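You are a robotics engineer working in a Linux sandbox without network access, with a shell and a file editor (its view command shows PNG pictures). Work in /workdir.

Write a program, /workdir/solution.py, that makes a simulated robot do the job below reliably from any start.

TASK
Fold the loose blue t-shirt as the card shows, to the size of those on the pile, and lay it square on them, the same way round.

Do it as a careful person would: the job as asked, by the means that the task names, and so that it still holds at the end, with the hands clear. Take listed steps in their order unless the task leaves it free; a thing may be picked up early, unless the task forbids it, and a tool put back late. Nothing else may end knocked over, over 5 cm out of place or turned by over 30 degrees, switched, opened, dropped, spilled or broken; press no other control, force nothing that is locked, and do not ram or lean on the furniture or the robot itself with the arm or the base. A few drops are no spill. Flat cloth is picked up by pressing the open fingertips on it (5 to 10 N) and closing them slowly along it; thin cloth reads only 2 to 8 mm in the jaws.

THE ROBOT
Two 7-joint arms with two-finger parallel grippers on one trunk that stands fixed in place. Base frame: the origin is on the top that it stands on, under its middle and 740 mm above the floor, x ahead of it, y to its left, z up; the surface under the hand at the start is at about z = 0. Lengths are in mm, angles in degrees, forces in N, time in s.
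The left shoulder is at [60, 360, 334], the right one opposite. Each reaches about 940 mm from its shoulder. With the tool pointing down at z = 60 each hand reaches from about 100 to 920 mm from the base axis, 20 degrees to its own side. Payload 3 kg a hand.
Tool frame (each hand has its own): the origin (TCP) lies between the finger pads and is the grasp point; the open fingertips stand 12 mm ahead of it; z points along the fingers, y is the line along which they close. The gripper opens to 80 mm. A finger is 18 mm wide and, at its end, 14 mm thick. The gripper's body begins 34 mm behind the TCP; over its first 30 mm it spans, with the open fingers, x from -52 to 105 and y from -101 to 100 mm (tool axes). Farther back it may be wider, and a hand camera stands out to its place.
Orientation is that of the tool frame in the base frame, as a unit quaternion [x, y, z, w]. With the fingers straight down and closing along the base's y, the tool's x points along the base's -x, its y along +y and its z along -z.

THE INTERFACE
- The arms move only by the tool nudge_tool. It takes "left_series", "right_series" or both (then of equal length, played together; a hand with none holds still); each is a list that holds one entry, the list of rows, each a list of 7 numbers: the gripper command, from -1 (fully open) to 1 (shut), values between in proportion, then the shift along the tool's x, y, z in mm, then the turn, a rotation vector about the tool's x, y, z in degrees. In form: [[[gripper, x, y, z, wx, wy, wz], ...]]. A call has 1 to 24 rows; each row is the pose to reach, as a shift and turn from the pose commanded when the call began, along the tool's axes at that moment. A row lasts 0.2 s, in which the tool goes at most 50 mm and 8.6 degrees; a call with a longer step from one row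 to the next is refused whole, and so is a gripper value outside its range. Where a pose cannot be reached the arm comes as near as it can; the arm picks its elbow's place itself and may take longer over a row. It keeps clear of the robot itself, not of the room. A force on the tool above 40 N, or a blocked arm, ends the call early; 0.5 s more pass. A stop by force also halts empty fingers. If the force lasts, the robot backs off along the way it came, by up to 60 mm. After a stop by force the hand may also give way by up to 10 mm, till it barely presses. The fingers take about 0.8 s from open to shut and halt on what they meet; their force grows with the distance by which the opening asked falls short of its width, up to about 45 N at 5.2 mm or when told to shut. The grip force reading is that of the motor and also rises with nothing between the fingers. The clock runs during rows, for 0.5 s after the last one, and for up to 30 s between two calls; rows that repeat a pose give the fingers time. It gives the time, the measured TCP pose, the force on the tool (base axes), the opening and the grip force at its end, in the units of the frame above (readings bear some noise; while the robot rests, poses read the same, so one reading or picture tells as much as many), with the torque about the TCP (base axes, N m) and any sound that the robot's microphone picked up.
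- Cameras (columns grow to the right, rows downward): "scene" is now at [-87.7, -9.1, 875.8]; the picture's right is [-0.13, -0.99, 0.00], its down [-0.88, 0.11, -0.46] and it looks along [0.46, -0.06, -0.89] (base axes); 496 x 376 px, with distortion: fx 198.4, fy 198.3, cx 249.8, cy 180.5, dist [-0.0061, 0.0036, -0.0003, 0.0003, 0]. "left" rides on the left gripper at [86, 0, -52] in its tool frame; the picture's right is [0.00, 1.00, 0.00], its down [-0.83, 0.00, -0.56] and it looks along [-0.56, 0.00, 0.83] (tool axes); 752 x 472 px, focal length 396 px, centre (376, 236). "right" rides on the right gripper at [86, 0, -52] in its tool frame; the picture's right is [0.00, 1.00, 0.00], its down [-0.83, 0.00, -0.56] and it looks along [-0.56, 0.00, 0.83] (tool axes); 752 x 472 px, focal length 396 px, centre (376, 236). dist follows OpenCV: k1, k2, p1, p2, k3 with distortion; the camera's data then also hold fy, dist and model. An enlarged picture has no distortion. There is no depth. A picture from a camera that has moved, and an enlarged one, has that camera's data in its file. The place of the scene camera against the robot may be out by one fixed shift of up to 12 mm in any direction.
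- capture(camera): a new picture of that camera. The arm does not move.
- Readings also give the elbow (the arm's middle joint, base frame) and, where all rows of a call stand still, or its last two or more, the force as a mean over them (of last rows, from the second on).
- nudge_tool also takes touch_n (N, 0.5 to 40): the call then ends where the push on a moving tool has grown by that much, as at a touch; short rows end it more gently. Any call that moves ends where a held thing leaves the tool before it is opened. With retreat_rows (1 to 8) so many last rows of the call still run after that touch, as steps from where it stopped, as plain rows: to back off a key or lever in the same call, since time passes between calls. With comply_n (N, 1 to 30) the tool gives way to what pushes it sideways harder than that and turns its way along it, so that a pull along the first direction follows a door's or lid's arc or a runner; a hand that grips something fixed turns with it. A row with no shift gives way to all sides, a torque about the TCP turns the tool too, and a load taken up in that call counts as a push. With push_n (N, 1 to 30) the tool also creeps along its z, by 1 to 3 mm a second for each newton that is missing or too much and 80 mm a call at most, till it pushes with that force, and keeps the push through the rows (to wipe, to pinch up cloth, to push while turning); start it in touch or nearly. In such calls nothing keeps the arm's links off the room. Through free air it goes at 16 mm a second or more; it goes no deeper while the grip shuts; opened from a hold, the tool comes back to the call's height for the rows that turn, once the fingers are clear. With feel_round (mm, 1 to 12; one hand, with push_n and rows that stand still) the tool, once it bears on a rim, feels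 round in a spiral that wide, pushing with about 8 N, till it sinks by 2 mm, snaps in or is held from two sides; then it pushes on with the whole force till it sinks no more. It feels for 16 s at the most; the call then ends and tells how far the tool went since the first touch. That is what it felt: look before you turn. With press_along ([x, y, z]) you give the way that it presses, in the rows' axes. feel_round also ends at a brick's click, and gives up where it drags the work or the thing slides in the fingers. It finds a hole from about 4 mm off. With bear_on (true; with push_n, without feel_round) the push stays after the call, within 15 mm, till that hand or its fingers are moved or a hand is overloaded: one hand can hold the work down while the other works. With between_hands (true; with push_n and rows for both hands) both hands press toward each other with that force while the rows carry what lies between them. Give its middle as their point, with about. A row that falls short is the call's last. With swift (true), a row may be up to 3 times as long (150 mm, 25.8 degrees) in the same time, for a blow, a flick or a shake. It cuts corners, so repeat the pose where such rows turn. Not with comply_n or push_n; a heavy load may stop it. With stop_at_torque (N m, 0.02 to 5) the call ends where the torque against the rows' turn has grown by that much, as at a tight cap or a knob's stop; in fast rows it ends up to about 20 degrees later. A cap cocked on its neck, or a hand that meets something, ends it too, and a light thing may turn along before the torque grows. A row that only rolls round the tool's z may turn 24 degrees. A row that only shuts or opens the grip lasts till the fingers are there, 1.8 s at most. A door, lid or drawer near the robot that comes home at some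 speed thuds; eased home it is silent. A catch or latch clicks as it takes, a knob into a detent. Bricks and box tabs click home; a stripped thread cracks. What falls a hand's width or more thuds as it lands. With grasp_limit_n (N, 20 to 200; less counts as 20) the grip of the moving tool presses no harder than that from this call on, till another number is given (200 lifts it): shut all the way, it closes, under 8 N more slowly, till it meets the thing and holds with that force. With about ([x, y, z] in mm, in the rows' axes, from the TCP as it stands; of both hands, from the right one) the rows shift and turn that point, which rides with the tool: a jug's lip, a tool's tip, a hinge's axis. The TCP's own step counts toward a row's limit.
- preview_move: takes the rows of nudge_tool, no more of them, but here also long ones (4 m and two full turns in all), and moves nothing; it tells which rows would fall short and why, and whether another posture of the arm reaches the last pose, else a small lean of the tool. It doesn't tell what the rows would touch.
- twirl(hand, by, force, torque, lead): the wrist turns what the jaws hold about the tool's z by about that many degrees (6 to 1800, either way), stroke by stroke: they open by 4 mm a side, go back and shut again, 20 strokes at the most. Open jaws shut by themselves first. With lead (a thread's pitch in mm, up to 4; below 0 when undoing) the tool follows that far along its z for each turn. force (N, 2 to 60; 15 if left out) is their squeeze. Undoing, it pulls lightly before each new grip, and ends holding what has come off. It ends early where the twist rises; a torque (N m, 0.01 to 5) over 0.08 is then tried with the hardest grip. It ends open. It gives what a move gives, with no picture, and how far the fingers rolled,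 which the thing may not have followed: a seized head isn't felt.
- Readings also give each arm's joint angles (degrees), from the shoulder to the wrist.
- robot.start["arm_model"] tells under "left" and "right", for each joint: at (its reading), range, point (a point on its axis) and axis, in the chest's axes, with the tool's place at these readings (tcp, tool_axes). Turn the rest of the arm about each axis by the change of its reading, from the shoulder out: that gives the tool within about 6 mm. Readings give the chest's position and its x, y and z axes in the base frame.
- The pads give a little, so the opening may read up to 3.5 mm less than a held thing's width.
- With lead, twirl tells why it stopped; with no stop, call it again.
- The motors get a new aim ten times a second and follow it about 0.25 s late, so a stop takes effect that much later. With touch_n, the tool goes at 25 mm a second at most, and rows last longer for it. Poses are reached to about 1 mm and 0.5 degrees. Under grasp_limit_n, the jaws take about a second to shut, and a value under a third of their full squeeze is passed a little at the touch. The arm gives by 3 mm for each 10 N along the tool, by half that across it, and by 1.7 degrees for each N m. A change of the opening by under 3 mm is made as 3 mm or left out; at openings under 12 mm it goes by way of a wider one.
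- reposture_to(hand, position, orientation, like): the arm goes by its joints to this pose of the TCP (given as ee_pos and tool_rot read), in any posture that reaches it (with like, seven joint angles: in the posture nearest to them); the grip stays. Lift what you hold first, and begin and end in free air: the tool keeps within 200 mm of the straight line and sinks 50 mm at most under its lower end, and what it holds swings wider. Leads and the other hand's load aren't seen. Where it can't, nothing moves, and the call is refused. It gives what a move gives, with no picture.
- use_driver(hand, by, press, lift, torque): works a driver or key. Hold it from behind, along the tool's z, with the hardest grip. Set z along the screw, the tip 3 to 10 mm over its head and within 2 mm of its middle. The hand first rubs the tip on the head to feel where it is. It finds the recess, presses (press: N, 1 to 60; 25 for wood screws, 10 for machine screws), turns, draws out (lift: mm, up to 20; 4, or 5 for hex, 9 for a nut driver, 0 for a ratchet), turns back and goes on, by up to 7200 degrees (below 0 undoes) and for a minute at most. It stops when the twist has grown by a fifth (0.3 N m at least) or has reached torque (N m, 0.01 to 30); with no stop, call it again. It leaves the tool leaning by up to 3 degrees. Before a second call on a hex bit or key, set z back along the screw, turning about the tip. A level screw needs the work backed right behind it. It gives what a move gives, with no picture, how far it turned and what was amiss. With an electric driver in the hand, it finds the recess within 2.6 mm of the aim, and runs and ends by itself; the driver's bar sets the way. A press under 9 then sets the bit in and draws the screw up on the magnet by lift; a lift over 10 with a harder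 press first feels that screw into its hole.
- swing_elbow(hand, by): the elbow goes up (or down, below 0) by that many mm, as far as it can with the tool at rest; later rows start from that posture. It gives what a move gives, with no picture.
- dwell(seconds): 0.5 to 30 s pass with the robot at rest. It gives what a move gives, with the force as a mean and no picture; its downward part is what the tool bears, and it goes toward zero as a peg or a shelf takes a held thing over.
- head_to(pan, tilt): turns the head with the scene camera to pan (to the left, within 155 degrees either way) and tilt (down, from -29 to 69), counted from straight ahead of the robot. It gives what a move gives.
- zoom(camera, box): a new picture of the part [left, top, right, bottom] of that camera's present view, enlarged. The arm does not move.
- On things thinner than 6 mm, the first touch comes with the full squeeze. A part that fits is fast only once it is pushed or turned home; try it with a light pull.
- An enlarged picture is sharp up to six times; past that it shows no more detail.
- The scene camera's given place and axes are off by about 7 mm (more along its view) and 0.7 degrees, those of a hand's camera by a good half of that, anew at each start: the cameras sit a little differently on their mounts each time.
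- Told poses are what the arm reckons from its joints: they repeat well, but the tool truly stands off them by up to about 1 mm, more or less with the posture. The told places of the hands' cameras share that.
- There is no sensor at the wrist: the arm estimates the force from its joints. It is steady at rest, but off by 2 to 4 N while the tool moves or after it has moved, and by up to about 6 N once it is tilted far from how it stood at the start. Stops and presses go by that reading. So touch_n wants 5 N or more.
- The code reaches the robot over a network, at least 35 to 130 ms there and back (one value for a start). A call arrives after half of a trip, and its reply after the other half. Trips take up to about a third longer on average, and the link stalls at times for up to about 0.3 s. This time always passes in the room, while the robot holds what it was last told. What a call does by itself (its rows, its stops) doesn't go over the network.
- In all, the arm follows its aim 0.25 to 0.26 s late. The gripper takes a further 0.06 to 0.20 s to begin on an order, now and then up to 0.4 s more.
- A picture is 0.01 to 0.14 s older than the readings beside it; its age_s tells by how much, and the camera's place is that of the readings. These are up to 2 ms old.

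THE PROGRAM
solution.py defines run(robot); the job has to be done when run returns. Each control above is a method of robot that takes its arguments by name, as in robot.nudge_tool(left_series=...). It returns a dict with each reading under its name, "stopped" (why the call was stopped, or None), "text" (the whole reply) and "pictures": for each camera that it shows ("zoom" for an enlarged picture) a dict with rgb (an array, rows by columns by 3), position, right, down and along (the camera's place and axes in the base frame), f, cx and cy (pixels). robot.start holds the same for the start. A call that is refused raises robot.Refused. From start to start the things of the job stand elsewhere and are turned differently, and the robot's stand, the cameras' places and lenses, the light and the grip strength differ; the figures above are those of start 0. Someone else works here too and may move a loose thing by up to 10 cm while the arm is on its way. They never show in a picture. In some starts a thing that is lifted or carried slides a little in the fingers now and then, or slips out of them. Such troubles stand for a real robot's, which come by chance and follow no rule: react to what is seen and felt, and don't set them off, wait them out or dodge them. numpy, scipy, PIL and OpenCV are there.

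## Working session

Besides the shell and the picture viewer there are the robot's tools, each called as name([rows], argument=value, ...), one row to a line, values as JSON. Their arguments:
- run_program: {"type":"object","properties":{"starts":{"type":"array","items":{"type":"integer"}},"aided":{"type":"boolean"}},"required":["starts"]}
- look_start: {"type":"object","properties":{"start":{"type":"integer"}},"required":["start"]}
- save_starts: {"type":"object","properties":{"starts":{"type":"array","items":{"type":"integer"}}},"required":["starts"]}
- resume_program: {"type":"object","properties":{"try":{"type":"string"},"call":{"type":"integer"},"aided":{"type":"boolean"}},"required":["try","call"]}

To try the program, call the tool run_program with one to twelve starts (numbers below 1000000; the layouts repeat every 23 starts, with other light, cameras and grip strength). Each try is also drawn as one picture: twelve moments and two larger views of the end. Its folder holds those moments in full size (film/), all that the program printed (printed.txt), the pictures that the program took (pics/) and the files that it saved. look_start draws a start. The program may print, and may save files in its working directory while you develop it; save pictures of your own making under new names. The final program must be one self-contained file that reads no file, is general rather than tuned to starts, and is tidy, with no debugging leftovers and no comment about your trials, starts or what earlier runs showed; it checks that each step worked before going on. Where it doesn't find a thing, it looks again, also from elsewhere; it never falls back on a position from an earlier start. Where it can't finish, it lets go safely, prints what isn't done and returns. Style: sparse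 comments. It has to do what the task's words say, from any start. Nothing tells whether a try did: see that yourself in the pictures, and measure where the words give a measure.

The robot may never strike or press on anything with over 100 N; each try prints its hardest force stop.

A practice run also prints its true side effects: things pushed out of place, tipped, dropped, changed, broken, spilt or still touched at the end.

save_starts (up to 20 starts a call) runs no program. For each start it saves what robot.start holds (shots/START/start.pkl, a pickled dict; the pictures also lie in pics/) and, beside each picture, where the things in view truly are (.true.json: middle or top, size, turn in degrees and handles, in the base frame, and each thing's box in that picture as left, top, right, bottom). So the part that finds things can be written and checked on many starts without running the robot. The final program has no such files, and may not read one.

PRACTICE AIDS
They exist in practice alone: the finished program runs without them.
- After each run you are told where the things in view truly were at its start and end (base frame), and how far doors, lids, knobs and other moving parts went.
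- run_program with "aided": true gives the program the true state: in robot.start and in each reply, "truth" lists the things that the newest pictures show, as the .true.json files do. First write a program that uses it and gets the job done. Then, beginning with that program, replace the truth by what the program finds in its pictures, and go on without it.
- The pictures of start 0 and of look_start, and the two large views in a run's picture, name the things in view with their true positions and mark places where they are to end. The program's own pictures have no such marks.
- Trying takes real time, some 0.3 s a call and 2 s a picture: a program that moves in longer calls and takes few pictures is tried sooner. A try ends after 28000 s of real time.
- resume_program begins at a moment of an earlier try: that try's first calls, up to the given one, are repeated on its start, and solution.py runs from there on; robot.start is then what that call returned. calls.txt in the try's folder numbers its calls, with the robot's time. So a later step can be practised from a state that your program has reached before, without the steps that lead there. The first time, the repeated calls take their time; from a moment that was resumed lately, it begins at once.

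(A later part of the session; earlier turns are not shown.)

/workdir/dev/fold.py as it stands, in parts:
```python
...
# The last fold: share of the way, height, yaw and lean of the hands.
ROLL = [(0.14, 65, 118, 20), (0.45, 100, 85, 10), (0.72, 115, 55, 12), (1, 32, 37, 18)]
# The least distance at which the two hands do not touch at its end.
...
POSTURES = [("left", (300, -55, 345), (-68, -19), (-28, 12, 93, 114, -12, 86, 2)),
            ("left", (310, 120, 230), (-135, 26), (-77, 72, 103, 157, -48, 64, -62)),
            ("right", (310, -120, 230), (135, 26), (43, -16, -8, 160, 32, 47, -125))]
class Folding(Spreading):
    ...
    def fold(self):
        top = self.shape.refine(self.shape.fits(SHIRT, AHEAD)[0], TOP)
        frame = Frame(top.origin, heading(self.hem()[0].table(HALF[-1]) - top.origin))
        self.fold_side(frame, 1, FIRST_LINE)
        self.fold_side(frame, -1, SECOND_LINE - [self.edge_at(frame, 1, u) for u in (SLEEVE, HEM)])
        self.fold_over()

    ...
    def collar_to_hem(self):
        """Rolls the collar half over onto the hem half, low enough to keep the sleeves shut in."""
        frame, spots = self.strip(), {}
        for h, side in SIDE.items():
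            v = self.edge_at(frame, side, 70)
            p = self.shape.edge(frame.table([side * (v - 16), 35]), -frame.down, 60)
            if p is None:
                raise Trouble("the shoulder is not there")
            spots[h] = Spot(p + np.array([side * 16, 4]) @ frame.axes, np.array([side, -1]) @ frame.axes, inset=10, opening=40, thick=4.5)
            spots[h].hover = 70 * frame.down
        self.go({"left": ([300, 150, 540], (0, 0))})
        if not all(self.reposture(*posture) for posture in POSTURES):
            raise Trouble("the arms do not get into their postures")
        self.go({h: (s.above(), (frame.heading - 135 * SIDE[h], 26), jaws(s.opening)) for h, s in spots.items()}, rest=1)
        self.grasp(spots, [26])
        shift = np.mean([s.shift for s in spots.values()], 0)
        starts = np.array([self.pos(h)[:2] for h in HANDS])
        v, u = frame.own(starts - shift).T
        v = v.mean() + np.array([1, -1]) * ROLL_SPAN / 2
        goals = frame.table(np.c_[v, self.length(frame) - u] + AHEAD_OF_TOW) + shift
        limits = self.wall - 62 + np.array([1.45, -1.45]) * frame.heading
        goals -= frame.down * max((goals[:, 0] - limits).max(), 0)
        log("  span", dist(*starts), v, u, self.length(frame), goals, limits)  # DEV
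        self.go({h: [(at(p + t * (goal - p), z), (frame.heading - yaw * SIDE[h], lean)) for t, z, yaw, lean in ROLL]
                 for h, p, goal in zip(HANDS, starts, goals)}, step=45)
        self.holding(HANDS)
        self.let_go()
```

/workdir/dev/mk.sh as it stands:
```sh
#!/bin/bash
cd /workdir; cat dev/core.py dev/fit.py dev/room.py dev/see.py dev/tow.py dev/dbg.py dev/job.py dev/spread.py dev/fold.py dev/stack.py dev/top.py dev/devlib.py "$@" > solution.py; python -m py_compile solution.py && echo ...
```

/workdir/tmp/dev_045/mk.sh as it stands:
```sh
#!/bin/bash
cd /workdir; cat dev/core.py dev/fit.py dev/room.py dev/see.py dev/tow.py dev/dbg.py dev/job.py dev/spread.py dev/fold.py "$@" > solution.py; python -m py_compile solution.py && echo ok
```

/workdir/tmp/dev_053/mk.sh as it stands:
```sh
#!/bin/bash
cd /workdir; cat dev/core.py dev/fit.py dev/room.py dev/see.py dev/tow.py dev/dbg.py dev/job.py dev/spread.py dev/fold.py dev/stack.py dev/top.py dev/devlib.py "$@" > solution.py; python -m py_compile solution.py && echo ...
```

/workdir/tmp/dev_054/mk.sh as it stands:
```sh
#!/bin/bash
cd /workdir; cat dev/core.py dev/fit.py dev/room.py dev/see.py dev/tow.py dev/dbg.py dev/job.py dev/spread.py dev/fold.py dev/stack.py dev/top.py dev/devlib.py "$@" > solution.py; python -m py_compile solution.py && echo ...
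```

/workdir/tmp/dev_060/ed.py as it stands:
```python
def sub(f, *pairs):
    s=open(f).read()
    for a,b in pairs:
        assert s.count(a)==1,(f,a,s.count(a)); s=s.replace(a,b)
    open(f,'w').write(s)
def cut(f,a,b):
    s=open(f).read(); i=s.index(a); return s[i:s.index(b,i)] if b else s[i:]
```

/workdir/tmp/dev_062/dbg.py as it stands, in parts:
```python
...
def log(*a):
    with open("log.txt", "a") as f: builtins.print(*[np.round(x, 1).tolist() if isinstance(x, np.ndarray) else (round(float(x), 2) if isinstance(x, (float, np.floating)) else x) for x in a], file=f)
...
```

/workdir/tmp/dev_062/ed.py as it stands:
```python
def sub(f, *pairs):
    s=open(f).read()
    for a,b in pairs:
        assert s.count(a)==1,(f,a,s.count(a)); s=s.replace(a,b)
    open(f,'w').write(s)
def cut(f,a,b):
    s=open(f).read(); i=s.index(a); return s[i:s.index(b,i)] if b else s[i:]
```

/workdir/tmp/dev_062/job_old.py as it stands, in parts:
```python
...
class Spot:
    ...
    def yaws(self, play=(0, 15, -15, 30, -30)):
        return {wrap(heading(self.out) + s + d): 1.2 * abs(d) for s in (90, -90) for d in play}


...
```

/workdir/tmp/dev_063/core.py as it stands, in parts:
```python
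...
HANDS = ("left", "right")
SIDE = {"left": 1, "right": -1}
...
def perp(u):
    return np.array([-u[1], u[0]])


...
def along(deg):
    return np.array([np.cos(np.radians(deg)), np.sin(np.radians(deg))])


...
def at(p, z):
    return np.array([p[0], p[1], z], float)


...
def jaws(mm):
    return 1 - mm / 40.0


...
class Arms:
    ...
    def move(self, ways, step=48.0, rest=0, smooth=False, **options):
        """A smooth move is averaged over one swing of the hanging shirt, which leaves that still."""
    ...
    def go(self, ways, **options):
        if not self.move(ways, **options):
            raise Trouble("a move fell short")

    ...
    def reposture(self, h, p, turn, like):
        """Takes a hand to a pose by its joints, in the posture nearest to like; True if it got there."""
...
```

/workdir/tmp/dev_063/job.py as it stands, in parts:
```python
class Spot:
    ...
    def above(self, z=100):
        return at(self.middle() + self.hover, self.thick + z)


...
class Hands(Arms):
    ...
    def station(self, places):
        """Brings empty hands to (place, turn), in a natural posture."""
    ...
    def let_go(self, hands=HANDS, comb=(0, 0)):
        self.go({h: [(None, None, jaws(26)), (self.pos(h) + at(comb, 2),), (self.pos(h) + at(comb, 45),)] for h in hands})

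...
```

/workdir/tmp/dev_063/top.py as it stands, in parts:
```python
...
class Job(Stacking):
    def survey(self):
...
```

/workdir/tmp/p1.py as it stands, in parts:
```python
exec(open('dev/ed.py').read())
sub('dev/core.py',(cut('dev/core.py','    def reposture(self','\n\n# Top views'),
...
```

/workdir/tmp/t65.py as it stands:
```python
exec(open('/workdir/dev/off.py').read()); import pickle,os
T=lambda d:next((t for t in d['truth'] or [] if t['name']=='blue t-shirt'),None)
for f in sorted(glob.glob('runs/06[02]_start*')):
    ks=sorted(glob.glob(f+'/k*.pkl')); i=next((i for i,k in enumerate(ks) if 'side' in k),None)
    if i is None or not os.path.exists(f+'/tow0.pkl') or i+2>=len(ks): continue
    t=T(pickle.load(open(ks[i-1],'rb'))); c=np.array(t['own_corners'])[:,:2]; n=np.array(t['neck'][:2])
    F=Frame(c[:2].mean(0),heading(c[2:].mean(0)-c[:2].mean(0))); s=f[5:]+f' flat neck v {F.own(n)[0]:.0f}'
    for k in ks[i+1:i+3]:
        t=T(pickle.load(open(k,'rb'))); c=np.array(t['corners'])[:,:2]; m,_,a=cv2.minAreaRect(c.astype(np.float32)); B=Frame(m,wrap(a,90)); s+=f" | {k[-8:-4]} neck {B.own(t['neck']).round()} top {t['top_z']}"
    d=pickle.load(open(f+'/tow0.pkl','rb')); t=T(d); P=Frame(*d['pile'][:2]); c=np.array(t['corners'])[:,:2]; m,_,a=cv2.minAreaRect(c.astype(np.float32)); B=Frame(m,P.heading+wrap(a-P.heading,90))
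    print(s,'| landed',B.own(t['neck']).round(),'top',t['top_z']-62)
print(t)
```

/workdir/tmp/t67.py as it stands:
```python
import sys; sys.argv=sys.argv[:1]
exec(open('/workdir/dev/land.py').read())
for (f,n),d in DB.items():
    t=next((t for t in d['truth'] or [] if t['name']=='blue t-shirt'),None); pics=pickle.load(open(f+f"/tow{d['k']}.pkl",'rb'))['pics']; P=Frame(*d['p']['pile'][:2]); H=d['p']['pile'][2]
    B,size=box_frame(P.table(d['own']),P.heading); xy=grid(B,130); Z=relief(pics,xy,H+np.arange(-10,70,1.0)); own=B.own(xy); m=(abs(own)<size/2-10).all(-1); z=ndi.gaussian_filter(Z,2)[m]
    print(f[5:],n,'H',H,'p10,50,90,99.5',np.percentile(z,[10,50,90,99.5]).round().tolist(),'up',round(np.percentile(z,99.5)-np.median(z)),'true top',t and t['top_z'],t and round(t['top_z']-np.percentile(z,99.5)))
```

```bash
cd /workdir; cat > dev/e36.py <<'E'


def run(robot):
  try:
    j = Job(robot); j.survey()
    for hd, g, yaw in ((17, (173, 69), -135), (13, (203, 88), -135), (12, (160, 88), -135), (12, (160, 88), -142), (17, (173, 69), -130), (12, (160, 105), -142)):
        j.station({"left": ([j.wall - 290, 70, 620], (0, -27)), "right": ([360, -420, 430], (0, 0))})
        j.go({"left": ([300, 150, 540], (0, 0))})
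        log("CASE", hd, g, yaw, all(j.reposture(*p) for p in POSTURES))
        d = along(hd); G = {"left": np.array(g, float), "right": g - 165 * perp(d)}; Y = {"left": yaw, "right": hd + 135}
        for off, z in ((70, 104), (0, 40), (0, 24)):
            ok = j.move({h: (at(G[h] + off * d, z), (Y[h], 26)) for h in HANDS}); log("  ", ok, j.now["left_joint angles"], j.now["right_joint angles"])
        ok = j.move({h: [(at(G[h] + t * 400 * d, z), (hd - y * SIDE[h], lean)) for t, z, y, lean in ROLL] for h in HANDS}, step=45); log("   roll", ok, j.now["left_joint angles"], j.now["right_joint angles"])
        j.let_go()
  except Exception: log("CRASH", traceback.format_exc()[-900:])
E
dev/mk.sh dev/e36.py
```

```text
ok
```

resume_program(try="055_start0", call=20)

```text
start 0: the program ran to its end; ended at 211 s after 76 calls; force stops 3, the hardest at 98 N; side effects: crew shirt on the floor; picture: runs/064_start0/film.png
truly, at the start (base frame, mm): blue t-shirt middle [185.0, -132.0, 26.0], its own corners (two of the hem, then the upper outer ends) [[127.0, -147.0, 6.0], [159.0, -104.0, 2.0], [190.0, -166.0, 1.0], [203.0, 13.0, 7.0]], the middle of its top edge [229.0, -99.0, 2.0], 21% lying open; folding card middle [467.0, -567.0, 133.0], turned -100.0 degrees; folded blue t-shirt middle [20.0, -588.0, 10.0], turned -93.0 degrees
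truly, at the end (base frame, mm):
```

```bash
cd /workdir; cat runs/064_start0/log.txt | cut -c1-200
```

```text
room 678.0 [415.7, -341.6] -10.2
CASE 17 (173, 69) -135 True
   True [-56.4, 37.1, 81.1, 167.7, -39.4, 19.6, -70.7] [49.3, 3.6, -3.6, 153.9, 43.0, 38.6, -144.2]
   True [-9.0, 30.2, 47.0, 169.9, -30.4, -7.7, -70.2] [52.3, 11.4, 3.2, 159.2, 65.4, 28.0, -159.7]
   True [-1.7, 32.4, 40.2, 168.6, -28.8, -10.9, -72.2] [51.8, 15.1, 4.1, 157.7, 69.0, 26.7, -163.7]
64.2 STOP stopped in row 18 (right hand): the force on the tool passed its limit at 40 N (the readings are from after the stop); t
   roll False [11.8, 30.4, -1.5, 135.3, -54.3, -4.7, 45.0] [51.5, 43.9, -14.0, 107.3, 46.9, 17.8, -55.1]
CASE 13 (203, 88) -135 True
   True [-65.3, 64.2, 77.4, 161.4, -68.7, 44.0, -55.9] [47.9, 6.1, -3.3, 150.6, 44.1, 38.8, -142.1]
   True [-49.6, 63.8, 59.5, 161.6, -92.1, 33.1, -37.3] [50.1, 13.2, 4.1, 156.0, 64.9, 28.1, -156.4]
   True [-47.1, 65.3, 56.1, 159.7, -95.6, 32.4, -35.8] [49.5, 16.6, 4.9, 154.6, 68.2, 26.8, -160.1]
93.0 STOP stopped in row 17 (right hand): the force on the tool passed its limit at 98 N (the readings are from after the stop); t
93.0 SHORT left [569.3, 172.9, 50.8, -27.7, 16.3, 0.2] aim [592.7, 178.0, 32.0, -24.0, 18.0, 0.0] [-50.4, 60.1, 63.0, 128.2, -95.3, 40.3, 50.3] 
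93.0 SHORT right [600.0, 17.4, 53.6, 52.9, 16.7, 0.0] aim [629.9, 17.2, 32.0, 50.0, 18.0, 0.0] [53.0, 41.2, -16.5, 109.3, 46.0, 19.6, -53.1] 
   roll False [-50.4, 60.1, 63.0, 128.2, -95.3, 40.3, 50.3] [53.0, 41.2, -16.5, 109.3, 46.0, 19.6, -53.1]
98.8 SHORT right [370.5, -424.0, 432.2, 0.8, -0.6, 0.3] aim [360.0, -420.0, 430.0, 0.0, 0.0, 0.0] [25.4, -50.5, -26.2, 142.1, -19.6, 86.2, 8.8] 
CASE 12 (160, 88) -135 True
   True [-60.5, 33.9, 85.3, 171.3, -32.5, 17.5, -76.3] [50.7, 1.7, -0.2, 156.8, 48.9, 35.1, -140.3]
   True [-15.5, 35.5, 70.5, 172.1, 41.6, -10.8, -125.9] [54.6, 11.0, 7.6, 160.1, 75.9, 25.2, -158.8]
   True [-11.1, 40.2, 64.4, 170.6, 39.8, -14.8, -127.2] [54.1, 15.0, 8.1, 158.1, 79.2, 24.2, -162.8]
   roll True [17.1, 30.4, 1.1, 139.4, -12.1, -7.7, 4.9] [50.6, 41.8, -12.0, 112.1, 49.1, 13.1, -53.0]
CASE 12 (160, 88) -142 True
   True [-60.4, 38.2, 83.8, 169.2, -38.3, 23.9, -78.3] [51.1, 1.9, -0.7, 156.8, 49.3, 35.0, -141.2]
   True [-14.5, 29.9, 52.8, 172.9, -20.9, -4.9, -85.3] [55.2, 10.9, 7.1, 160.1, 76.3, 25.1, -159.3]
   True [-6.8, 32.2, 45.6, 171.6, -19.6, -8.2, -87.2] [54.7, 15.0, 7.6, 158.1, 80.0, 24.2, -163.6]
147.8 STOP stopped in row 9 (left hand): the arm was blocked (arm near the robot's body); the commanded pose is now the measured on
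147.8 SHORT left [256.2, 109.1, 75.2, -93.8, 16.0, -0.5] aim [551.3, 171.2, 32.0, -25.0, 18.0, 0.0] [-5.4, 13.2, 30.5, 165.0, -80.0, -8.7, 10.5] 
147.8 SHORT right [297.7, -51.9, 79.1, 116.5, 16.1, 0.2] aim [585.6, 9.8, 32.0, 49.0, 18.0, 0.0] [55.5, 8.1, 0.1, 155.6, 59.4, 16.5, -118.2] 
   roll False [-5.4, 13.2, 30.5, 165.0, -80.0, -8.7, 10.5] [55.5, 8.1, 0.1, 155.6, 59.4, 16.5, -118.2]
152.2 SHORT left [270.5, 116.4, 209.3, -93.6, 16.0, 0.1] aim [300.0, 130.0, 380.0, -93.8, 16.0, 0.0] [71.5, -5.7, -34.5, 144.4, -161.1, -32.7, 107.9] row 4 (row 4: joint 6 at its end (1 is at the shou
152.2 SHORT right [299.0, -91.9, 251.9, 116.4, 16.3, 0.1] aim [300.0, -130.0, 380.0, 116.5, 16.1, 0.0] [45.1, -29.1, -2.1, 161.9, 21.0, 44.5, -87.8] 
CASE 17 (173, 69) -130 True
   True [-56.5, 34.2, 81.9, 169.4, -35.0, 15.2, -69.5] [48.0, 3.8, -2.4, 153.7, 42.9, 38.7, -144.1]
   True [-7.8, 30.1, 48.0, 171.3, -21.6, -11.3, -72.5] [50.6, 11.2, 4.8, 159.5, 65.0, 27.8, -159.6]
   True [-1.0, 33.0, 41.7, 170.0, -19.7, -14.5, -74.9] [50.0, 15.1, 5.7, 157.8, 68.5, 26.5, -163.2]
181.0 STOP stopped in row 17 (right hand): the force on the tool passed its limit at 40 N (the readings are from after the stop); t
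   roll False [12.7, 30.4, -2.1, 135.5, -52.0, -5.1, 43.1] [51.2, 43.8, -13.7, 107.5, 47.0, 17.4, -55.3]
CASE 12 (160, 105) -142 True
   True [-66.0, 35.1, 87.9, 171.7, -32.1, 23.0, -84.9] [52.0, 3.4, 0.0, 154.7, 49.9, 35.1, -139.6]
   True [-18.0, 30.8, 70.9, 173.4, 39.5, -4.5, -131.2] [55.8, 12.2, 7.5, 157.9, 75.6, 25.2, -157.1]
   True [-12.6, 35.0, 63.9, 171.9, 38.0, -8.2, -132.7] [55.4, 16.0, 8.2, 156.1, 79.1, 24.2, -161.0]
209.0 SHORT left [289.3, 132.2, 86.8, -85.3, 13.7, 0.0] aim [551.3, 188.2, 32.0, -25.0, 18.0, 0.0] [-36.4, 7.7, 89.5, 168.6, 63.1, -0.3, -96.2] arm can: row 9 (row 9: the arm would meet the other arm;
209.0 SHORT right [345.8, -23.9, 92.5, 103.5, 11.8, 0.1] aim [585.6, 26.8, 32.0, 49.0, 18.0, 0.0] [59.6, 10.7, -7.0, 149.7, 41.2, 16.0, -90.1] 
   roll False [-36.4, 7.7, 89.5, 168.6, 63.1, -0.3, -96.2] [59.6, 10.7, -7.0, 149.7, 41.2, 16.0, -90.1]
211.2 SHORT left [290.1, 132.5, 124.0, -85.4, 14.1, -0.1] aim [289.3, 132.2, 131.8, -85.3, 13.7, 0.0] [-113.9, 11.9, 162.2, 173.8, 37.7, 8.1, -74.1] w 3 (row 3: joint 3, 4 at its end (1 is at the shou
CRASH Traceback (most recent call last):
  File "solution.py", line 1306, in run
    j.let_go()
    ~~~~~~~~^^
  File "solution.py", line 789, in let_go
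    self.go({h: [(None, None, jaws(26)), (self.pos(h) + at(comb, 2),), (self.pos(h) + at(comb, 45),)] for h in hands})
    ~~~~~~~^^^^^^^^^^^^^^^^^^^^^^^^^^^^^^^^^^^^^^^^^^^^^^^^^^^^^^^^^^^^^^^^^^^^^^^^^^^^^^^^^^^^^^^^^^^^^^^^^^^^^^^^^^^
  File "solution.py", line 140, in go
    raise Trouble("a move fell short")
<run_path>.Trouble: a move fell short
```

```bash
cd /workdir; python - <<'E'
exec(open('dev/ed.py').read())
sub('dev/fold.py',('(0.72, 115, 55, 12), (1, 32, 37, 18)]','(0.72, 115, 55, 12), (0.92, 56, 42, 16), (0.97, 41, 39, 17), (1, 32, 37, 18)]'),
 ('spots[h].hover = 70 * frame.down','spots[h].hover = np.array([70, -4])'),
 ('''        self.go({h: (s.above(), (frame.heading - 135 * SIDE[h], 26), jaws(s.opening)) for h, s in spots.items()}, rest=1)''',
  '''        yaws = {"left": min(frame.heading, 3) - 135, "right": frame.heading + 135}
        self.go({h: (s.above(), (yaws[h], 26), jaws(s.opening)) for h, s in spots.items()}, rest=1)'''))
sub('dev/e36.py',('((17, (173, 69), -135), (13, (203, 88), -135), (12, (160, 88), -135), (12, (160, 88), -142), (17, (173, 69), -130), (12, (160, 105), -142))','((17, (173, 69), -132), (13, (203, 88), -132), (12, (170, 82), -132), (12, (160, 76), -132), (12, (160, 88), -132), (-8, (200, 40), -143))'),
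 ('G[h] + off * d, z','G[h] + off * np.array([1, -4 / 70]), z'),('t * 400 * d','t * min(400, 580 - G["right"][0]) * d'))
E
dev/mk.sh dev/e36.py
```

```text
ok
```

resume_program(try="055_start0", call=20)

```text
start 0: the program ran to its end; ended at 214 s after 75 calls; force stops 0; side effects: crew shirt on the floor; picture: runs/065_start0/film.png
truly, at the start (base frame, mm): blue t-shirt middle [185.0, -132.0, 26.0], its own corners (two of the hem, then the upper outer ends) [[127.0, -147.0, 6.0], [159.0, -104.0, 2.0], [190.0, -166.0, 1.0], [203.0, 13.0, 7.0]], the middle of its top edge [229.0, -99.0, 2.0], 21% lying open; folding card middle [467.0, -567.0, 133.0], turned -100.0 degrees; folded blue t-shirt middle [20.0, -588.0, 10.0], turned -93.0 degrees
truly, at the end (base frame, mm): folding card middle [467.0, -567.0, 133.0], turned -100.0 degrees
```

```bash
cd /workdir; cat runs/065_start0/log.txt | cut -c1-200
```

```text
room 678.0 [415.2, -341.9] -10.11
CASE 17 (173, 69) -132 True
   True [-55.1, 60.8, 75.6, 161.0, -72.2, 36.5, -43.9] [47.6, 1.9, -5.0, 156.2, 41.4, 38.9, -146.0]
   True [-40.5, 61.2, 57.7, 161.2, -99.6, 27.8, -21.7] [52.1, 11.3, 3.4, 159.3, 64.9, 27.9, -159.3]
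   True [-38.3, 63.3, 54.4, 159.2, -103.4, 27.8, -20.0] [51.6, 15.1, 4.4, 157.8, 68.9, 26.5, -163.4]
   roll True [-40.6, 45.6, 51.1, 134.7, -102.1, 26.9, 74.4] [50.2, 40.1, -9.7, 114.6, 50.5, 12.1, -58.6]
CASE 13 (203, 88) -132 True
   True [-60.4, 62.9, 76.5, 159.7, -69.6, 40.6, -50.4] [47.0, 4.4, -4.6, 152.6, 43.4, 38.7, -143.7]
   True [-48.3, 62.0, 58.6, 161.5, -93.9, 30.2, -32.9] [50.7, 13.1, 3.7, 156.2, 65.5, 27.8, -156.8]
   True [-45.9, 63.7, 55.1, 159.6, -97.6, 29.7, -31.4] [50.1, 16.6, 4.6, 154.6, 68.6, 26.6, -160.2]
   roll True [-49.6, 59.9, 61.1, 132.3, -104.2, 39.7, 63.3] [49.8, 40.0, -10.2, 115.1, 51.5, 11.3, -56.4]
CASE 12 (170, 82) -132 True
   True [-52.9, 37.4, 78.7, 166.8, -42.2, 17.5, -64.5] [49.3, 0.7, -3.1, 158.2, 47.3, 36.1, -142.9]
   True [-9.5, 29.6, 47.7, 172.9, -23.0, -11.2, -74.8] [54.5, 11.1, 5.3, 159.9, 73.5, 26.1, -158.9]
   True [-2.7, 32.6, 41.3, 171.5, -20.9, -14.4, -77.4] [54.0, 15.0, 5.9, 158.0, 77.2, 25.2, -163.1]
   roll True [20.8, 29.7, 0.2, 141.1, -7.4, -8.8, 3.6] [48.7, 39.7, -9.4, 115.9, 49.9, 10.4, -54.9]
CASE 12 (160, 76) -132 True
   True [-51.1, 34.7, 80.0, 168.1, -37.1, 14.5, -66.6] [49.9, -1.0, -2.9, 160.4, 48.1, 35.2, -143.4]
   True [-5.7, 29.5, 46.2, 172.9, -23.3, -12.9, -72.5] [55.4, 10.2, 6.0, 161.5, 76.9, 25.4, -160.8]
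   True [1.2, 32.5, 40.0, 171.5, -21.0, -16.1, -75.1] [54.9, 14.4, 6.5, 159.5, 80.9, 24.6, -165.3]
   roll True [20.6, 29.7, -0.1, 140.7, -11.6, -8.3, 7.3] [47.9, 39.4, -8.9, 116.4, 49.6, 10.1, -55.2]
CASE 12 (160, 88) -132 True
   True [-54.6, 33.9, 81.9, 169.6, -35.6, 14.7, -68.9] [50.0, 0.3, -1.6, 158.9, 48.5, 35.1, -142.3]
   True [-15.8, 40.0, 72.3, 171.2, 50.5, -15.5, -131.8] [55.0, 11.2, 7.3, 159.9, 75.7, 25.2, -158.6]
   True [-12.6, 45.0, 66.7, 169.9, 47.6, -19.6, -132.8] [54.5, 15.1, 7.9, 158.1, 79.8, 24.1, -163.1]
   roll True [19.2, 29.5, -1.2, 141.2, -17.9, -8.9, 11.2] [50.6, 40.4, -10.9, 114.7, 50.9, 11.5, -54.8]
CASE -8 (200, 40) -143 True
   True [-47.7, 65.4, 76.3, 151.9, -64.6, 44.8, -56.9] [52.4, -8.0, -5.1, 169.7, 63.8, 28.0, -139.5]
   True [-36.9, 64.7, 61.5, 154.9, -83.5, 33.5, -42.5] [61.3, 7.1, 1.5, 167.1, 103.8, 23.9, -167.0]
   True [-34.8, 65.7, 58.3, 153.3, -86.4, 32.3, -41.5] [61.0, 11.7, 1.1, 165.0, 108.3, 24.6, -172.7]
   roll True [-17.1, 63.0, 52.4, 106.2, -82.4, 34.2, 37.3] [28.2, 32.5, -0.5, 129.2, 64.0, 0.8, -65.2]
```

```bash
cd /workdir; sed -i 's/np.array(\[70, -4\])/np.array([85, -20])/' dev/fold.py; sed -i 's|off \* np.array(\[1, -4 / 70\])|off * np.array([85, -20]) / 70|; s|(17, (173, 69), -132), (13, (203, 88), -132), |(3, (155, 70), -132), (12, (175, 98), -132), |' dev/e36.py; dev/mk.sh dev/e36.py
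```

```text
ok
```

resume_program(try="055_start0", call=20)

```text
start 0: the program ran to its end; ended at 176 s after 63 calls; force stops 0; side effects: crew shirt on the floor; picture: runs/066_start0/film.png
truly, at the start (base frame, mm): blue t-shirt middle [185.0, -132.0, 26.0], its own corners (two of the hem, then the upper outer ends) [[127.0, -147.0, 6.0], [159.0, -104.0, 2.0], [190.0, -166.0, 1.0], [203.0, 13.0, 7.0]], the middle of its top edge [229.0, -99.0, 2.0], 21% lying open; folding card middle [467.0, -567.0, 133.0], turned -100.0 degrees; folded blue t-shirt middle [20.0, -588.0, 10.0], turned -93.0 degrees
truly, at the end (base frame, mm):
```

```bash
cd /workdir; cat runs/066_start0/log.txt | cut -c1-200
```

```text
room 678.0 [415.2, -341.9] -10.11
CASE 3 (155, 70) -132 True
   True [-51.2, 60.2, 75.1, 159.5, -71.9, 35.3, -41.5] [51.4, -5.5, -4.7, 166.5, 55.0, 31.9, -141.8]
   True [-38.4, 60.5, 56.6, 162.1, -103.4, 26.4, -16.8] [62.0, 8.6, 5.4, 164.4, 94.9, 23.7, -164.1]
   True [-36.4, 62.9, 53.4, 160.1, -107.3, 26.8, -15.2] [61.7, 12.9, 5.3, 162.3, 99.3, 23.7, -169.5]
   roll True [-35.1, 58.4, 56.5, 123.5, -95.8, 34.8, 54.5] [41.4, 35.3, -5.3, 124.3, 56.0, 4.7, -57.6]
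CASE 12 (175, 98) -132 True
   True [-58.7, 62.1, 76.1, 160.4, -70.3, 39.3, -48.1] [47.0, 2.5, -3.5, 155.6, 45.1, 37.6, -143.6]
   True [-18.9, 38.7, 73.6, 169.8, 59.5, -13.1, -142.0] [53.2, 12.4, 7.1, 157.7, 72.4, 25.8, -157.0]
   True [-16.1, 44.4, 68.3, 168.3, 56.9, -17.4, -143.6] [52.7, 16.3, 7.7, 155.9, 75.9, 24.7, -161.1]
   roll True [17.5, 29.3, 0.4, 142.0, -13.8, -9.3, 6.6] [50.7, 40.7, -10.6, 114.2, 48.7, 11.3, -52.1]
CASE 12 (170, 82) -132 True
   True [-54.3, 60.6, 75.7, 159.4, -70.3, 36.9, -45.1] [47.3, 0.6, -4.9, 158.1, 44.5, 37.1, -144.5]
   True [-43.1, 60.4, 56.9, 162.9, -100.5, 27.5, -22.9] [53.9, 11.2, 6.0, 159.9, 73.7, 25.7, -159.0]
   True [-40.9, 62.6, 53.5, 160.9, -104.6, 27.6, -21.1] [53.5, 15.1, 6.7, 158.1, 77.7, 24.6, -163.3]
   roll True [-30.5, 42.1, 42.5, 130.4, -95.5, 19.6, 67.5] [49.0, 39.7, -9.8, 115.8, 49.9, 10.6, -54.6]
CASE 12 (160, 76) -132 True
   True [-52.9, 60.7, 75.4, 159.7, -71.8, 36.3, -42.7] [47.6, -0.8, -4.8, 160.0, 45.2, 36.8, -144.8]
   True [-40.3, 60.5, 56.6, 162.7, -103.4, 27.0, -18.2] [55.1, 10.2, 6.2, 161.5, 76.4, 25.6, -160.3]
   True [-38.3, 62.7, 53.5, 160.7, -106.6, 27.3, -17.1] [54.6, 14.3, 6.7, 159.5, 80.2, 24.7, -164.7]
   roll True [-30.7, 42.7, 43.2, 130.2, -96.0, 20.3, 68.0] [48.4, 39.4, -9.4, 116.2, 49.9, 10.7, -55.2]
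CASE 12 (160, 88) -132 True
   True [-57.0, 65.0, 75.6, 160.7, -74.6, 40.5, -43.2] [48.4, 0.3, -4.2, 158.7, 46.3, 36.6, -143.9]
173.1 SHORT left [229.5, 71.6, 92.3, -132.0, 26.2, -0.0] aim [160.0, 88.0, 40.0, -132.0, 26.0, 0.0] [-55.7, 64.0, 72.6, 162.1, -78.7, 38.0, -40.5]  can: row 1 (row 1: the arm would meet the robot's bo
173.1 SHORT right [250.9, -87.0, 82.8, 146.9, 26.1, -0.1] aim [194.3, -73.4, 40.0, 147.0, 26.0, 0.0] [50.9, 2.9, -1.0, 160.3, 54.8, 32.3, -147.7] 
   False [-55.7, 64.0, 72.6, 162.1, -78.7, 38.0, -40.5] [50.9, 2.9, -1.0, 160.3, 54.8, 32.3, -147.7]
174.3 SHORT left [213.7, 75.1, 76.7, -132.0, 26.2, -0.0] aim [160.0, 88.0, 24.0, -132.0, 26.0, 0.0] [-59.2, 77.4, 68.7, 162.7, -90.7, 49.4, -36.2]  can: row 1 (row 1: the arm would meet the robot's bo
174.3 SHORT right [231.8, -82.5, 62.8, 147.2, 26.1, -0.0] aim [194.3, -73.4, 24.0, 147.0, 26.0, 0.0] [52.6, 6.7, 1.6, 160.2, 62.5, 29.5, -152.4] 
   False [-59.2, 77.4, 68.7, 162.7, -90.7, 49.4, -36.2] [52.6, 6.7, 1.6, 160.2, 62.5, 29.5, -152.4]
175.1 SHORT left [212.9, 75.4, 76.6, -132.0, 26.1, -0.1] aim [537.3, 168.2, 32.0, -25.0, 18.0, 0.0] [-59.2, 77.3, 68.7, 162.8, -90.8, 49.3, -36.1] m can: row 1 (row 1: the arm would meet the robot's b
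175.1 SHORT right [236.4, -77.3, 63.9, 142.4, 24.5, 0.2] aim [571.6, 6.8, 32.0, 49.0, 18.0, 0.0] [53.2, 6.6, 2.2, 160.0, 64.8, 26.9, -148.9] 
   roll False [-59.2, 77.3, 68.7, 162.8, -90.8, 49.3, -36.1] [53.2, 6.6, 2.2, 160.0, 64.8, 26.9, -148.9]
176.2 SHORT left [213.3, 75.5, 76.5, -132.0, 26.2, -0.0] aim [212.9, 75.4, 121.6, -132.0, 26.1, 0.0] [-59.2, 77.3, 68.7, 162.7, -90.8, 49.3, -36.2]  can: row 3 (row 3: the arm would meet the robot's b
CRASH Traceback (most recent call last):
  File "solution.py", line 1307, in run
    j.let_go()
    ~~~~~~~~^^
  File "solution.py", line 789, in let_go
    self.go({h: [(None, None, jaws(26)), (self.pos(h) + at(comb, 2),), (self.pos(h) + at(comb, 45),)] for h in hands})
    ~~~~~~~^^^^^^^^^^^^^^^^^^^^^^^^^^^^^^^^^^^^^^^^^^^^^^^^^^^^^^^^^^^^^^^^^^^^^^^^^^^^^^^^^^^^^^^^^^^^^^^^^^^^^^^^^^^
  File "solution.py", line 140, in go
    raise Trouble("a move fell short")
<run_path>.Trouble: a move fell short
```

```bash
cd /workdir; dev/mk.sh dev/e35.py; T=250 LOAD=runs/060_start83 python dev/mock.py 0 runs/052_start9/k03_s1.pkl T2 flat half strip pack; grep -E -A6 "CRASH|Error|ROUND" tmp/mock/log.txt | head
```

```text
ok
Done: the shirt lies folded and square on the pile.
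```

run_program(starts=[116,119,120,122,123,125,126,128,129,131,132,136], aided=true)

```text
start 116: the program ran to its end; ended at 333 s after 207 calls; force stops 0; side effects: none; picture: runs/067_start116/film.png
truly, at the start (base frame, mm): blue t-shirt middle [180.0, -105.0, 26.0], its own corners (two of the hem, then the upper outer ends) [[121.0, -112.0, 6.0], [159.0, -74.0, 2.0], [181.0, -140.0, 1.0], [219.0, 36.0, 7.0]], the middle of its top edge [229.0, -79.0, 2.0], 20% lying open; folded blue t-shirt middle [181.0, -579.0, 52.0], turned -71.0 degrees; folded blue t-shirt middle [192.0, -576.0, 31.0], turned -70.0 degrees; folding card middle [557.0, -654.0, 133.0], turned -104.0 degrees
truly, at the end (base frame, mm): blue t-shirt middle [166.0, -588.0, 75.0], its own corners (two of the hem, then the upper outer ends) [[290.0, -523.0, 78.0], [306.0, -594.0, 75.0], [148.0, -664.0, 74.0], [83.0, -562.0, 71.0]], the middle of its top edge [262.0, -534.0, 81.0], 28% lying open; folded blue t-shirt middle [181.0, -579.0, 52.0], turned -71.0 degrees
Done: the shirt lies folded and square on the pile.

start 119: the program ran to its end; ended at 379 s after 229 calls; force stops 0; side effects: none; picture: runs/067_start119/film.png
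truly, at the start (base frame, mm): blue t-shirt middle [244.0, -152.0, 26.0], its own corners (two of the hem, then the upper outer ends) [[192.0, -182.0, 6.0], [212.0, -132.0, 2.0], [258.0, -184.0, 1.0], [223.0, -8.0, 7.0]], the middle of its top edge [278.0, -109.0, 2.0], 21% lying open; folding card middle [510.0, -578.0, 133.0], turned -101.0 degrees; folded blue t-shirt middle [178.0, -621.0, 52.0], turned -86.0 degrees; folded blue t-shirt middle [191.0, -618.0, 31.0], turned -85.0 degrees
truly, at the end (base frame, mm): blue t-shirt middle [171.0, -636.0, 73.0], its own corners (two of the hem, then the upper outer ends) [[306.0, -609.0, 69.0], [309.0, -713.0, 68.0], [132.0, -701.0, 71.0], [132.0, -557.0, 72.0]], the middle of its top edge [271.0, -622.0, 71.0], 29% lying open; folded blue t-shirt middle [177.0, -621.0, 52.0], turned -86.0 degrees
Done: the shirt lies folded and square on the pile.

start 120: the program ran to its end; ended at 758 s after 417 calls; force stops 0; side effects: none; picture: runs/067_start120/film.png
truly, at the start (base frame, mm): blue t-shirt middle [238.0, -140.0, 26.0], its own corners (two of the hem, then the upper outer ends) [[182.0, -161.0, 6.0], [211.0, -115.0, 2.0], [247.0, -174.0, 1.0], [243.0, 6.0, 7.0]], the middle of its top edge [280.0, -104.0, 2.0], 20% lying open; folded blue t-shirt middle [164.0, -570.0, 52.0], turned -72.0 degrees; folded blue t-shirt middle [175.0, -566.0, 31.0], turned -71.0 degrees; folding card middle [504.0, -673.0, 133.0], turned -81.0 degrees
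truly, at the end (base frame, mm): blue t-shirt middle [156.0, -576.0, 74.0], its own corners (two of the hem, then the upper outer ends) [[284.0, -518.0, 75.0], [296.0, -604.0, 77.0], [140.0, -672.0, 77.0], [93.0, -538.0, 71.0]], the middle of its top edge [257.0, -542.0, 72.0], 28% lying open; folded blue t-shirt middle [164.0, -570.0, 52.0], turned -72.0 degrees
Done: the shirt lies folded and square on the pile.

start 122: the program ran to its end; ended at 308 s after 194 calls; force stops 0; side effects: none; picture: runs/067_start122/film.png
truly, at the start (base frame, mm): blue t-shirt middle [217.0, -97.0, 26.0], its own corners (two of the hem, then the upper outer ends) [[157.0, -95.0, 6.0], [201.0, -64.0, 2.0], [212.0, -132.0, 1.0], [277.0, 36.0, 7.0]], the middle of its top edge [269.0, -79.0, 2.0], 20% lying open; folding card middle [458.0, -596.0, 133.0], turned -72.0 degrees; folded blue t-shirt middle [102.0, -571.0, 52.0], turned -76.0 degrees; folded blue t-shirt middle [113.0, -565.0, 31.0], turned -75.0 degrees; folded blue t-shirt middle [107.0, -561.0, 10.0], turned -78.0 degrees
truly, at the end (base frame, mm): blue t-shirt middle [92.0, -574.0, 74.0], its own corners (two of the hem, then the upper outer ends) [[212.0, -507.0, 71.0], [236.0, -619.0, 72.0], [62.0, -640.0, 71.0], [20.0, -510.0, 74.0]], the middle of its top edge [201.0, -560.0, 68.0], 28% lying open; folded blue t-shirt middle [102.0, -571.0, 52.0], turned -76.0 degrees
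Done: the shirt lies folded and square on the pile.

start 123: the program ran to its end; ended at 368 s after 227 calls; force stops 0; side effects: crew shirt is still touched; picture: runs/067_start123/film.png
truly, at the start (base frame, mm): blue t-shirt middle [191.0, -125.0, 26.0], its own corners (two of the hem, then the upper outer ends) [[132.0, -132.0, 6.0], [170.0, -94.0, 2.0], [192.0, -160.0, 1.0], [229.0, 16.0, 7.0]], the middle of its top edge [240.0, -99.0, 2.0], 20% lying open; folding card middle [576.0, -477.0, 133.0], turned -101.0 degrees; folded blue t-shirt middle [156.0, -581.0, 52.0], turned -111.0 degrees
truly, at the end (base frame, mm): blue t-shirt middle [148.0, -562.0, 74.0], its own corners (two of the hem, then the upper outer ends) [[274.0, -580.0, 72.0], [237.0, -665.0, 76.0], [125.0, -620.0, 73.0], [132.0, -482.0, 71.0]], the middle of its top edge [249.0, -608.0, 69.0], 27% lying open; folded blue t-shirt middle [156.0, -581.0, 52.0], turned -112.0 degrees
Done: the shirt lies folded and square on the pile.

start 125: the program ran to its end; ended at 310 s after 197 calls; force stops 0; side effects: none; picture: runs/067_start125/film.png
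truly, at the start (base frame, mm): blue t-shirt middle [167.0, -121.0, 26.0], its own corners (two of the hem, then the upper outer ends) [[113.0, -146.0, 6.0], [137.0, -98.0, 2.0], [178.0, -154.0, 1.0], [159.0, 25.0, 7.0]], the middle of its top edge [205.0, -81.0, 2.0], 20% lying open; folded blue t-shirt middle [262.0, -539.0, 52.0], turned -75.0 degrees; folded blue t-shirt middle [274.0, -533.0, 31.0], turned -74.0 degrees; folded blue t-shirt middle [267.0, -530.0, 10.0], turned -77.0 degrees; folding card middle [598.0, -687.0, 133.0], turned -92.0 degrees
truly, at the end (base frame, mm): blue t-shirt middle [243.0, -546.0, 74.0], its own corners (two of the hem, then the upper outer ends) [[370.0, -478.0, 77.0], [371.0, -550.0, 72.0], [244.0, -647.0, 71.0], [192.0, -495.0, 71.0]], the middle of its top edge [337.0, -504.0, 72.0], 29% lying open; folded blue t-shirt middle [262.0, -540.0, 52.0], turned -75.0 degrees
Done: the shirt lies folded and square on the pile.

start 126: the program ran to its end; ended at 602 s after 336 calls; force stops 0; side effects: none; picture: runs/067_start126/film.png
truly, at the start (base frame, mm): blue t-shirt middle [181.0, -12.0, 26.0], its own corners (two of the hem, then the upper outer ends) [[133.0, -46.0, 6.0], [148.0, 5.0, 2.0], [198.0, -42.0, 1.0], [148.0, 130.0, 7.0]], the middle of its top edge [212.0, 34.0, 2.0], 20% lying open; folding card middle [478.0, -441.0, 133.0], turned -94.0 degrees; folded blue t-shirt middle [121.0, -580.0, 52.0], turned -103.0 degrees; folded blue t-shirt middle [124.0, -583.0, 10.0], turned -104.0 degrees
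truly, at the end (base frame, mm): blue t-shirt middle [111.0, -574.0, 73.0], its own corners (two of the hem, then the upper outer ends) [[245.0, -592.0, 74.0], [207.0, -673.0, 72.0], [145.0, -579.0, 69.0], [92.0, -487.0, 75.0]], the middle of its top edge [224.0, -581.0, 74.0], 29% lying open; folded blue t-shirt middle [121.0, -580.0, 52.0], turned -103.0 degrees
Done: the shirt lies folded and square on the pile.

start 128: the program ran to its end; ended at 317 s after 204 calls; force stops 0; side effects: none; picture: runs/067_start128/film.png
truly, at the start (base frame, mm): blue t-shirt middle [163.0, -51.0, 26.0], its own corners (two of the hem, then the upper outer ends) [[119.0, -91.0, 6.0], [128.0, -38.0, 2.0], [184.0, -79.0, 1.0], [113.0, 86.0, 7.0]], the middle of its top edge [188.0, -1.0, 2.0], 20% lying open; folding card middle [488.0, -672.0, 133.0], turned -98.0 degrees
truly, at the end (base frame, mm): blue t-shirt middle [78.0, -586.0, 75.0], its own corners (two of the hem, then the upper outer ends) [[201.0, -522.0, 73.0], [213.0, -590.0, 77.0], [43.0, -652.0, 71.0], [4.0, -525.0, 72.0]], the middle of its top edge [176.0, -570.0, 68.0], 28% lying open; folded blue t-shirt middle [99.0, -588.0, 52.0], turned -80.0 degrees
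Done: the shirt lies folded and square on the pile.

start 129: the program ran to its end; ended at 341 s after 212 calls; force stops 0; side effects: none; picture: runs/067_start129/film.png
truly, at the start (base frame, mm): blue t-shirt middle [190.0, -53.0, 26.0], its own corners (two of the hem, then the upper outer ends) [[131.0, -60.0, 6.0], [169.0, -22.0, 2.0], [190.0, -88.0, 1.0], [230.0, 88.0, 7.0]], the middle of its top edge [239.0, -27.0, 2.0], 21% lying open; folding card middle [530.0, -482.0, 133.0], turned -78.0 degrees; folded blue t-shirt middle [185.0, -584.0, 52.0], turned -77.0 degrees
truly, at the end (base frame, mm): blue t-shirt middle [176.0, -590.0, 74.0], its own corners (two of the hem, then the upper outer ends) [[305.0, -528.0, 73.0], [316.0, -605.0, 70.0], [146.0, -656.0, 79.0], [121.0, -536.0, 71.0]], the middle of its top edge [275.0, -569.0, 68.0], 28% lying open; folded blue t-shirt middle [185.0, -584.0, 52.0], turned -77.0 degrees
Done: the shirt lies folded and square on the pile.

start 131: the program ran to its end; ended at 346 s after 211 calls; force stops 0; side effects: none; picture: runs/067_start131/film.png
truly, at the start (base frame, mm): blue t-shirt middle [197.0, -96.0, 26.0], its own corners (two of the hem, then the upper outer ends) [[145.0, -126.0, 6.0], [165.0, -76.0, 2.0], [211.0, -128.0, 1.0], [176.0, 48.0, 7.0]], the middle of its top edge [231.0, -53.0, 2.0], 20% lying open; folding card middle [513.0, -591.0, 133.0], turned -95.0 degrees
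truly, at the end (base frame, mm): blue t-shirt middle [94.0, -589.0, 74.0], its own corners (two of the hem, then the upper outer ends) [[221.0, -560.0, 72.0], [225.0, -625.0, 75.0], [64.0, -654.0, 71.0], [52.0, -547.0, 80.0]], the middle of its top edge [201.0, -587.0, 68.0], 28% lying open; folded blue t-shirt middle [111.0, -586.0, 52.0], turned -88.0 degrees
Done: the shirt lies folded and square on the pile.

start 132: the program ran to its end; ended at 307 s after 192 calls; force stops 0; side effects: none; picture: runs/067_start132/film.png
truly, at the start (base frame, mm): blue t-shirt middle [189.0, -130.0, 26.0], its own corners (two of the hem, then the upper outer ends) [[144.0, -169.0, 6.0], [154.0, -117.0, 2.0], [209.0, -159.0, 1.0], [141.0, 8.0, 7.0]], the middle of its top edge [215.0, -81.0, 2.0], 20% lying open; folded blue t-shirt middle [145.0, -617.0, 52.0], turned -97.0 degrees; folded blue t-shirt middle [154.0, -624.0, 31.0], turned -96.0 degrees; folding card middle [566.0, -611.0, 133.0], turned -79.0 degrees; folded blue t-shirt middle [148.0, -620.0, 10.0], turned -99.0 degrees
truly, at the end (base frame, mm): blue t-shirt middle [135.0, -619.0, 74.0], its own corners (two of the hem, then the upper outer ends) [[266.0, -620.0, 76.0], [246.0, -705.0, 82.0], [84.0, -680.0, 71.0], [95.0, -545.0, 72.0]], the middle of its top edge [243.0, -647.0, 68.0], 28% lying open; folded blue t-shirt middle [145.0, -617.0, 52.0], turned -97.0 degrees
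Done: the shirt lies folded and square on the pile.

start 136: the program ran to its end; ended at 293 s after 188 calls; force stops 0; side effects: none; picture: runs/067_start136/film.png
truly, at the start (base frame, mm): blue t-shirt middle [200.0, -131.0, 26.0], its own corners (two of the hem, then the upper outer ends) [[150.0, -164.0, 6.0], [167.0, -113.0, 2.0], [216.0, -162.0, 1.0], [171.0, 12.0, 7.0]], the middle of its top edge [232.0, -86.0, 2.0], 20% lying open; folding card middle [569.0, -498.0, 133.0], turned -81.0 degrees; folded blue t-shirt middle [159.0, -589.0, 52.0], turned -108.0 degrees
truly, at the end (base frame, mm): blue t-shirt middle [143.0, -584.0, 75.0], its own corners (two of the hem, then the upper outer ends) [[274.0, -595.0, 77.0], [250.0, -660.0, 75.0], [90.0, -628.0, 71.0], [108.0, -513.0, 76.0]], the middle of its top edge [245.0, -619.0, 68.0], 28% lying open; folded blue t-shirt middle [159.0, -589.0, 52.0], turned -108.0 degrees
Done: the shirt lies folded and square on the pile.
```

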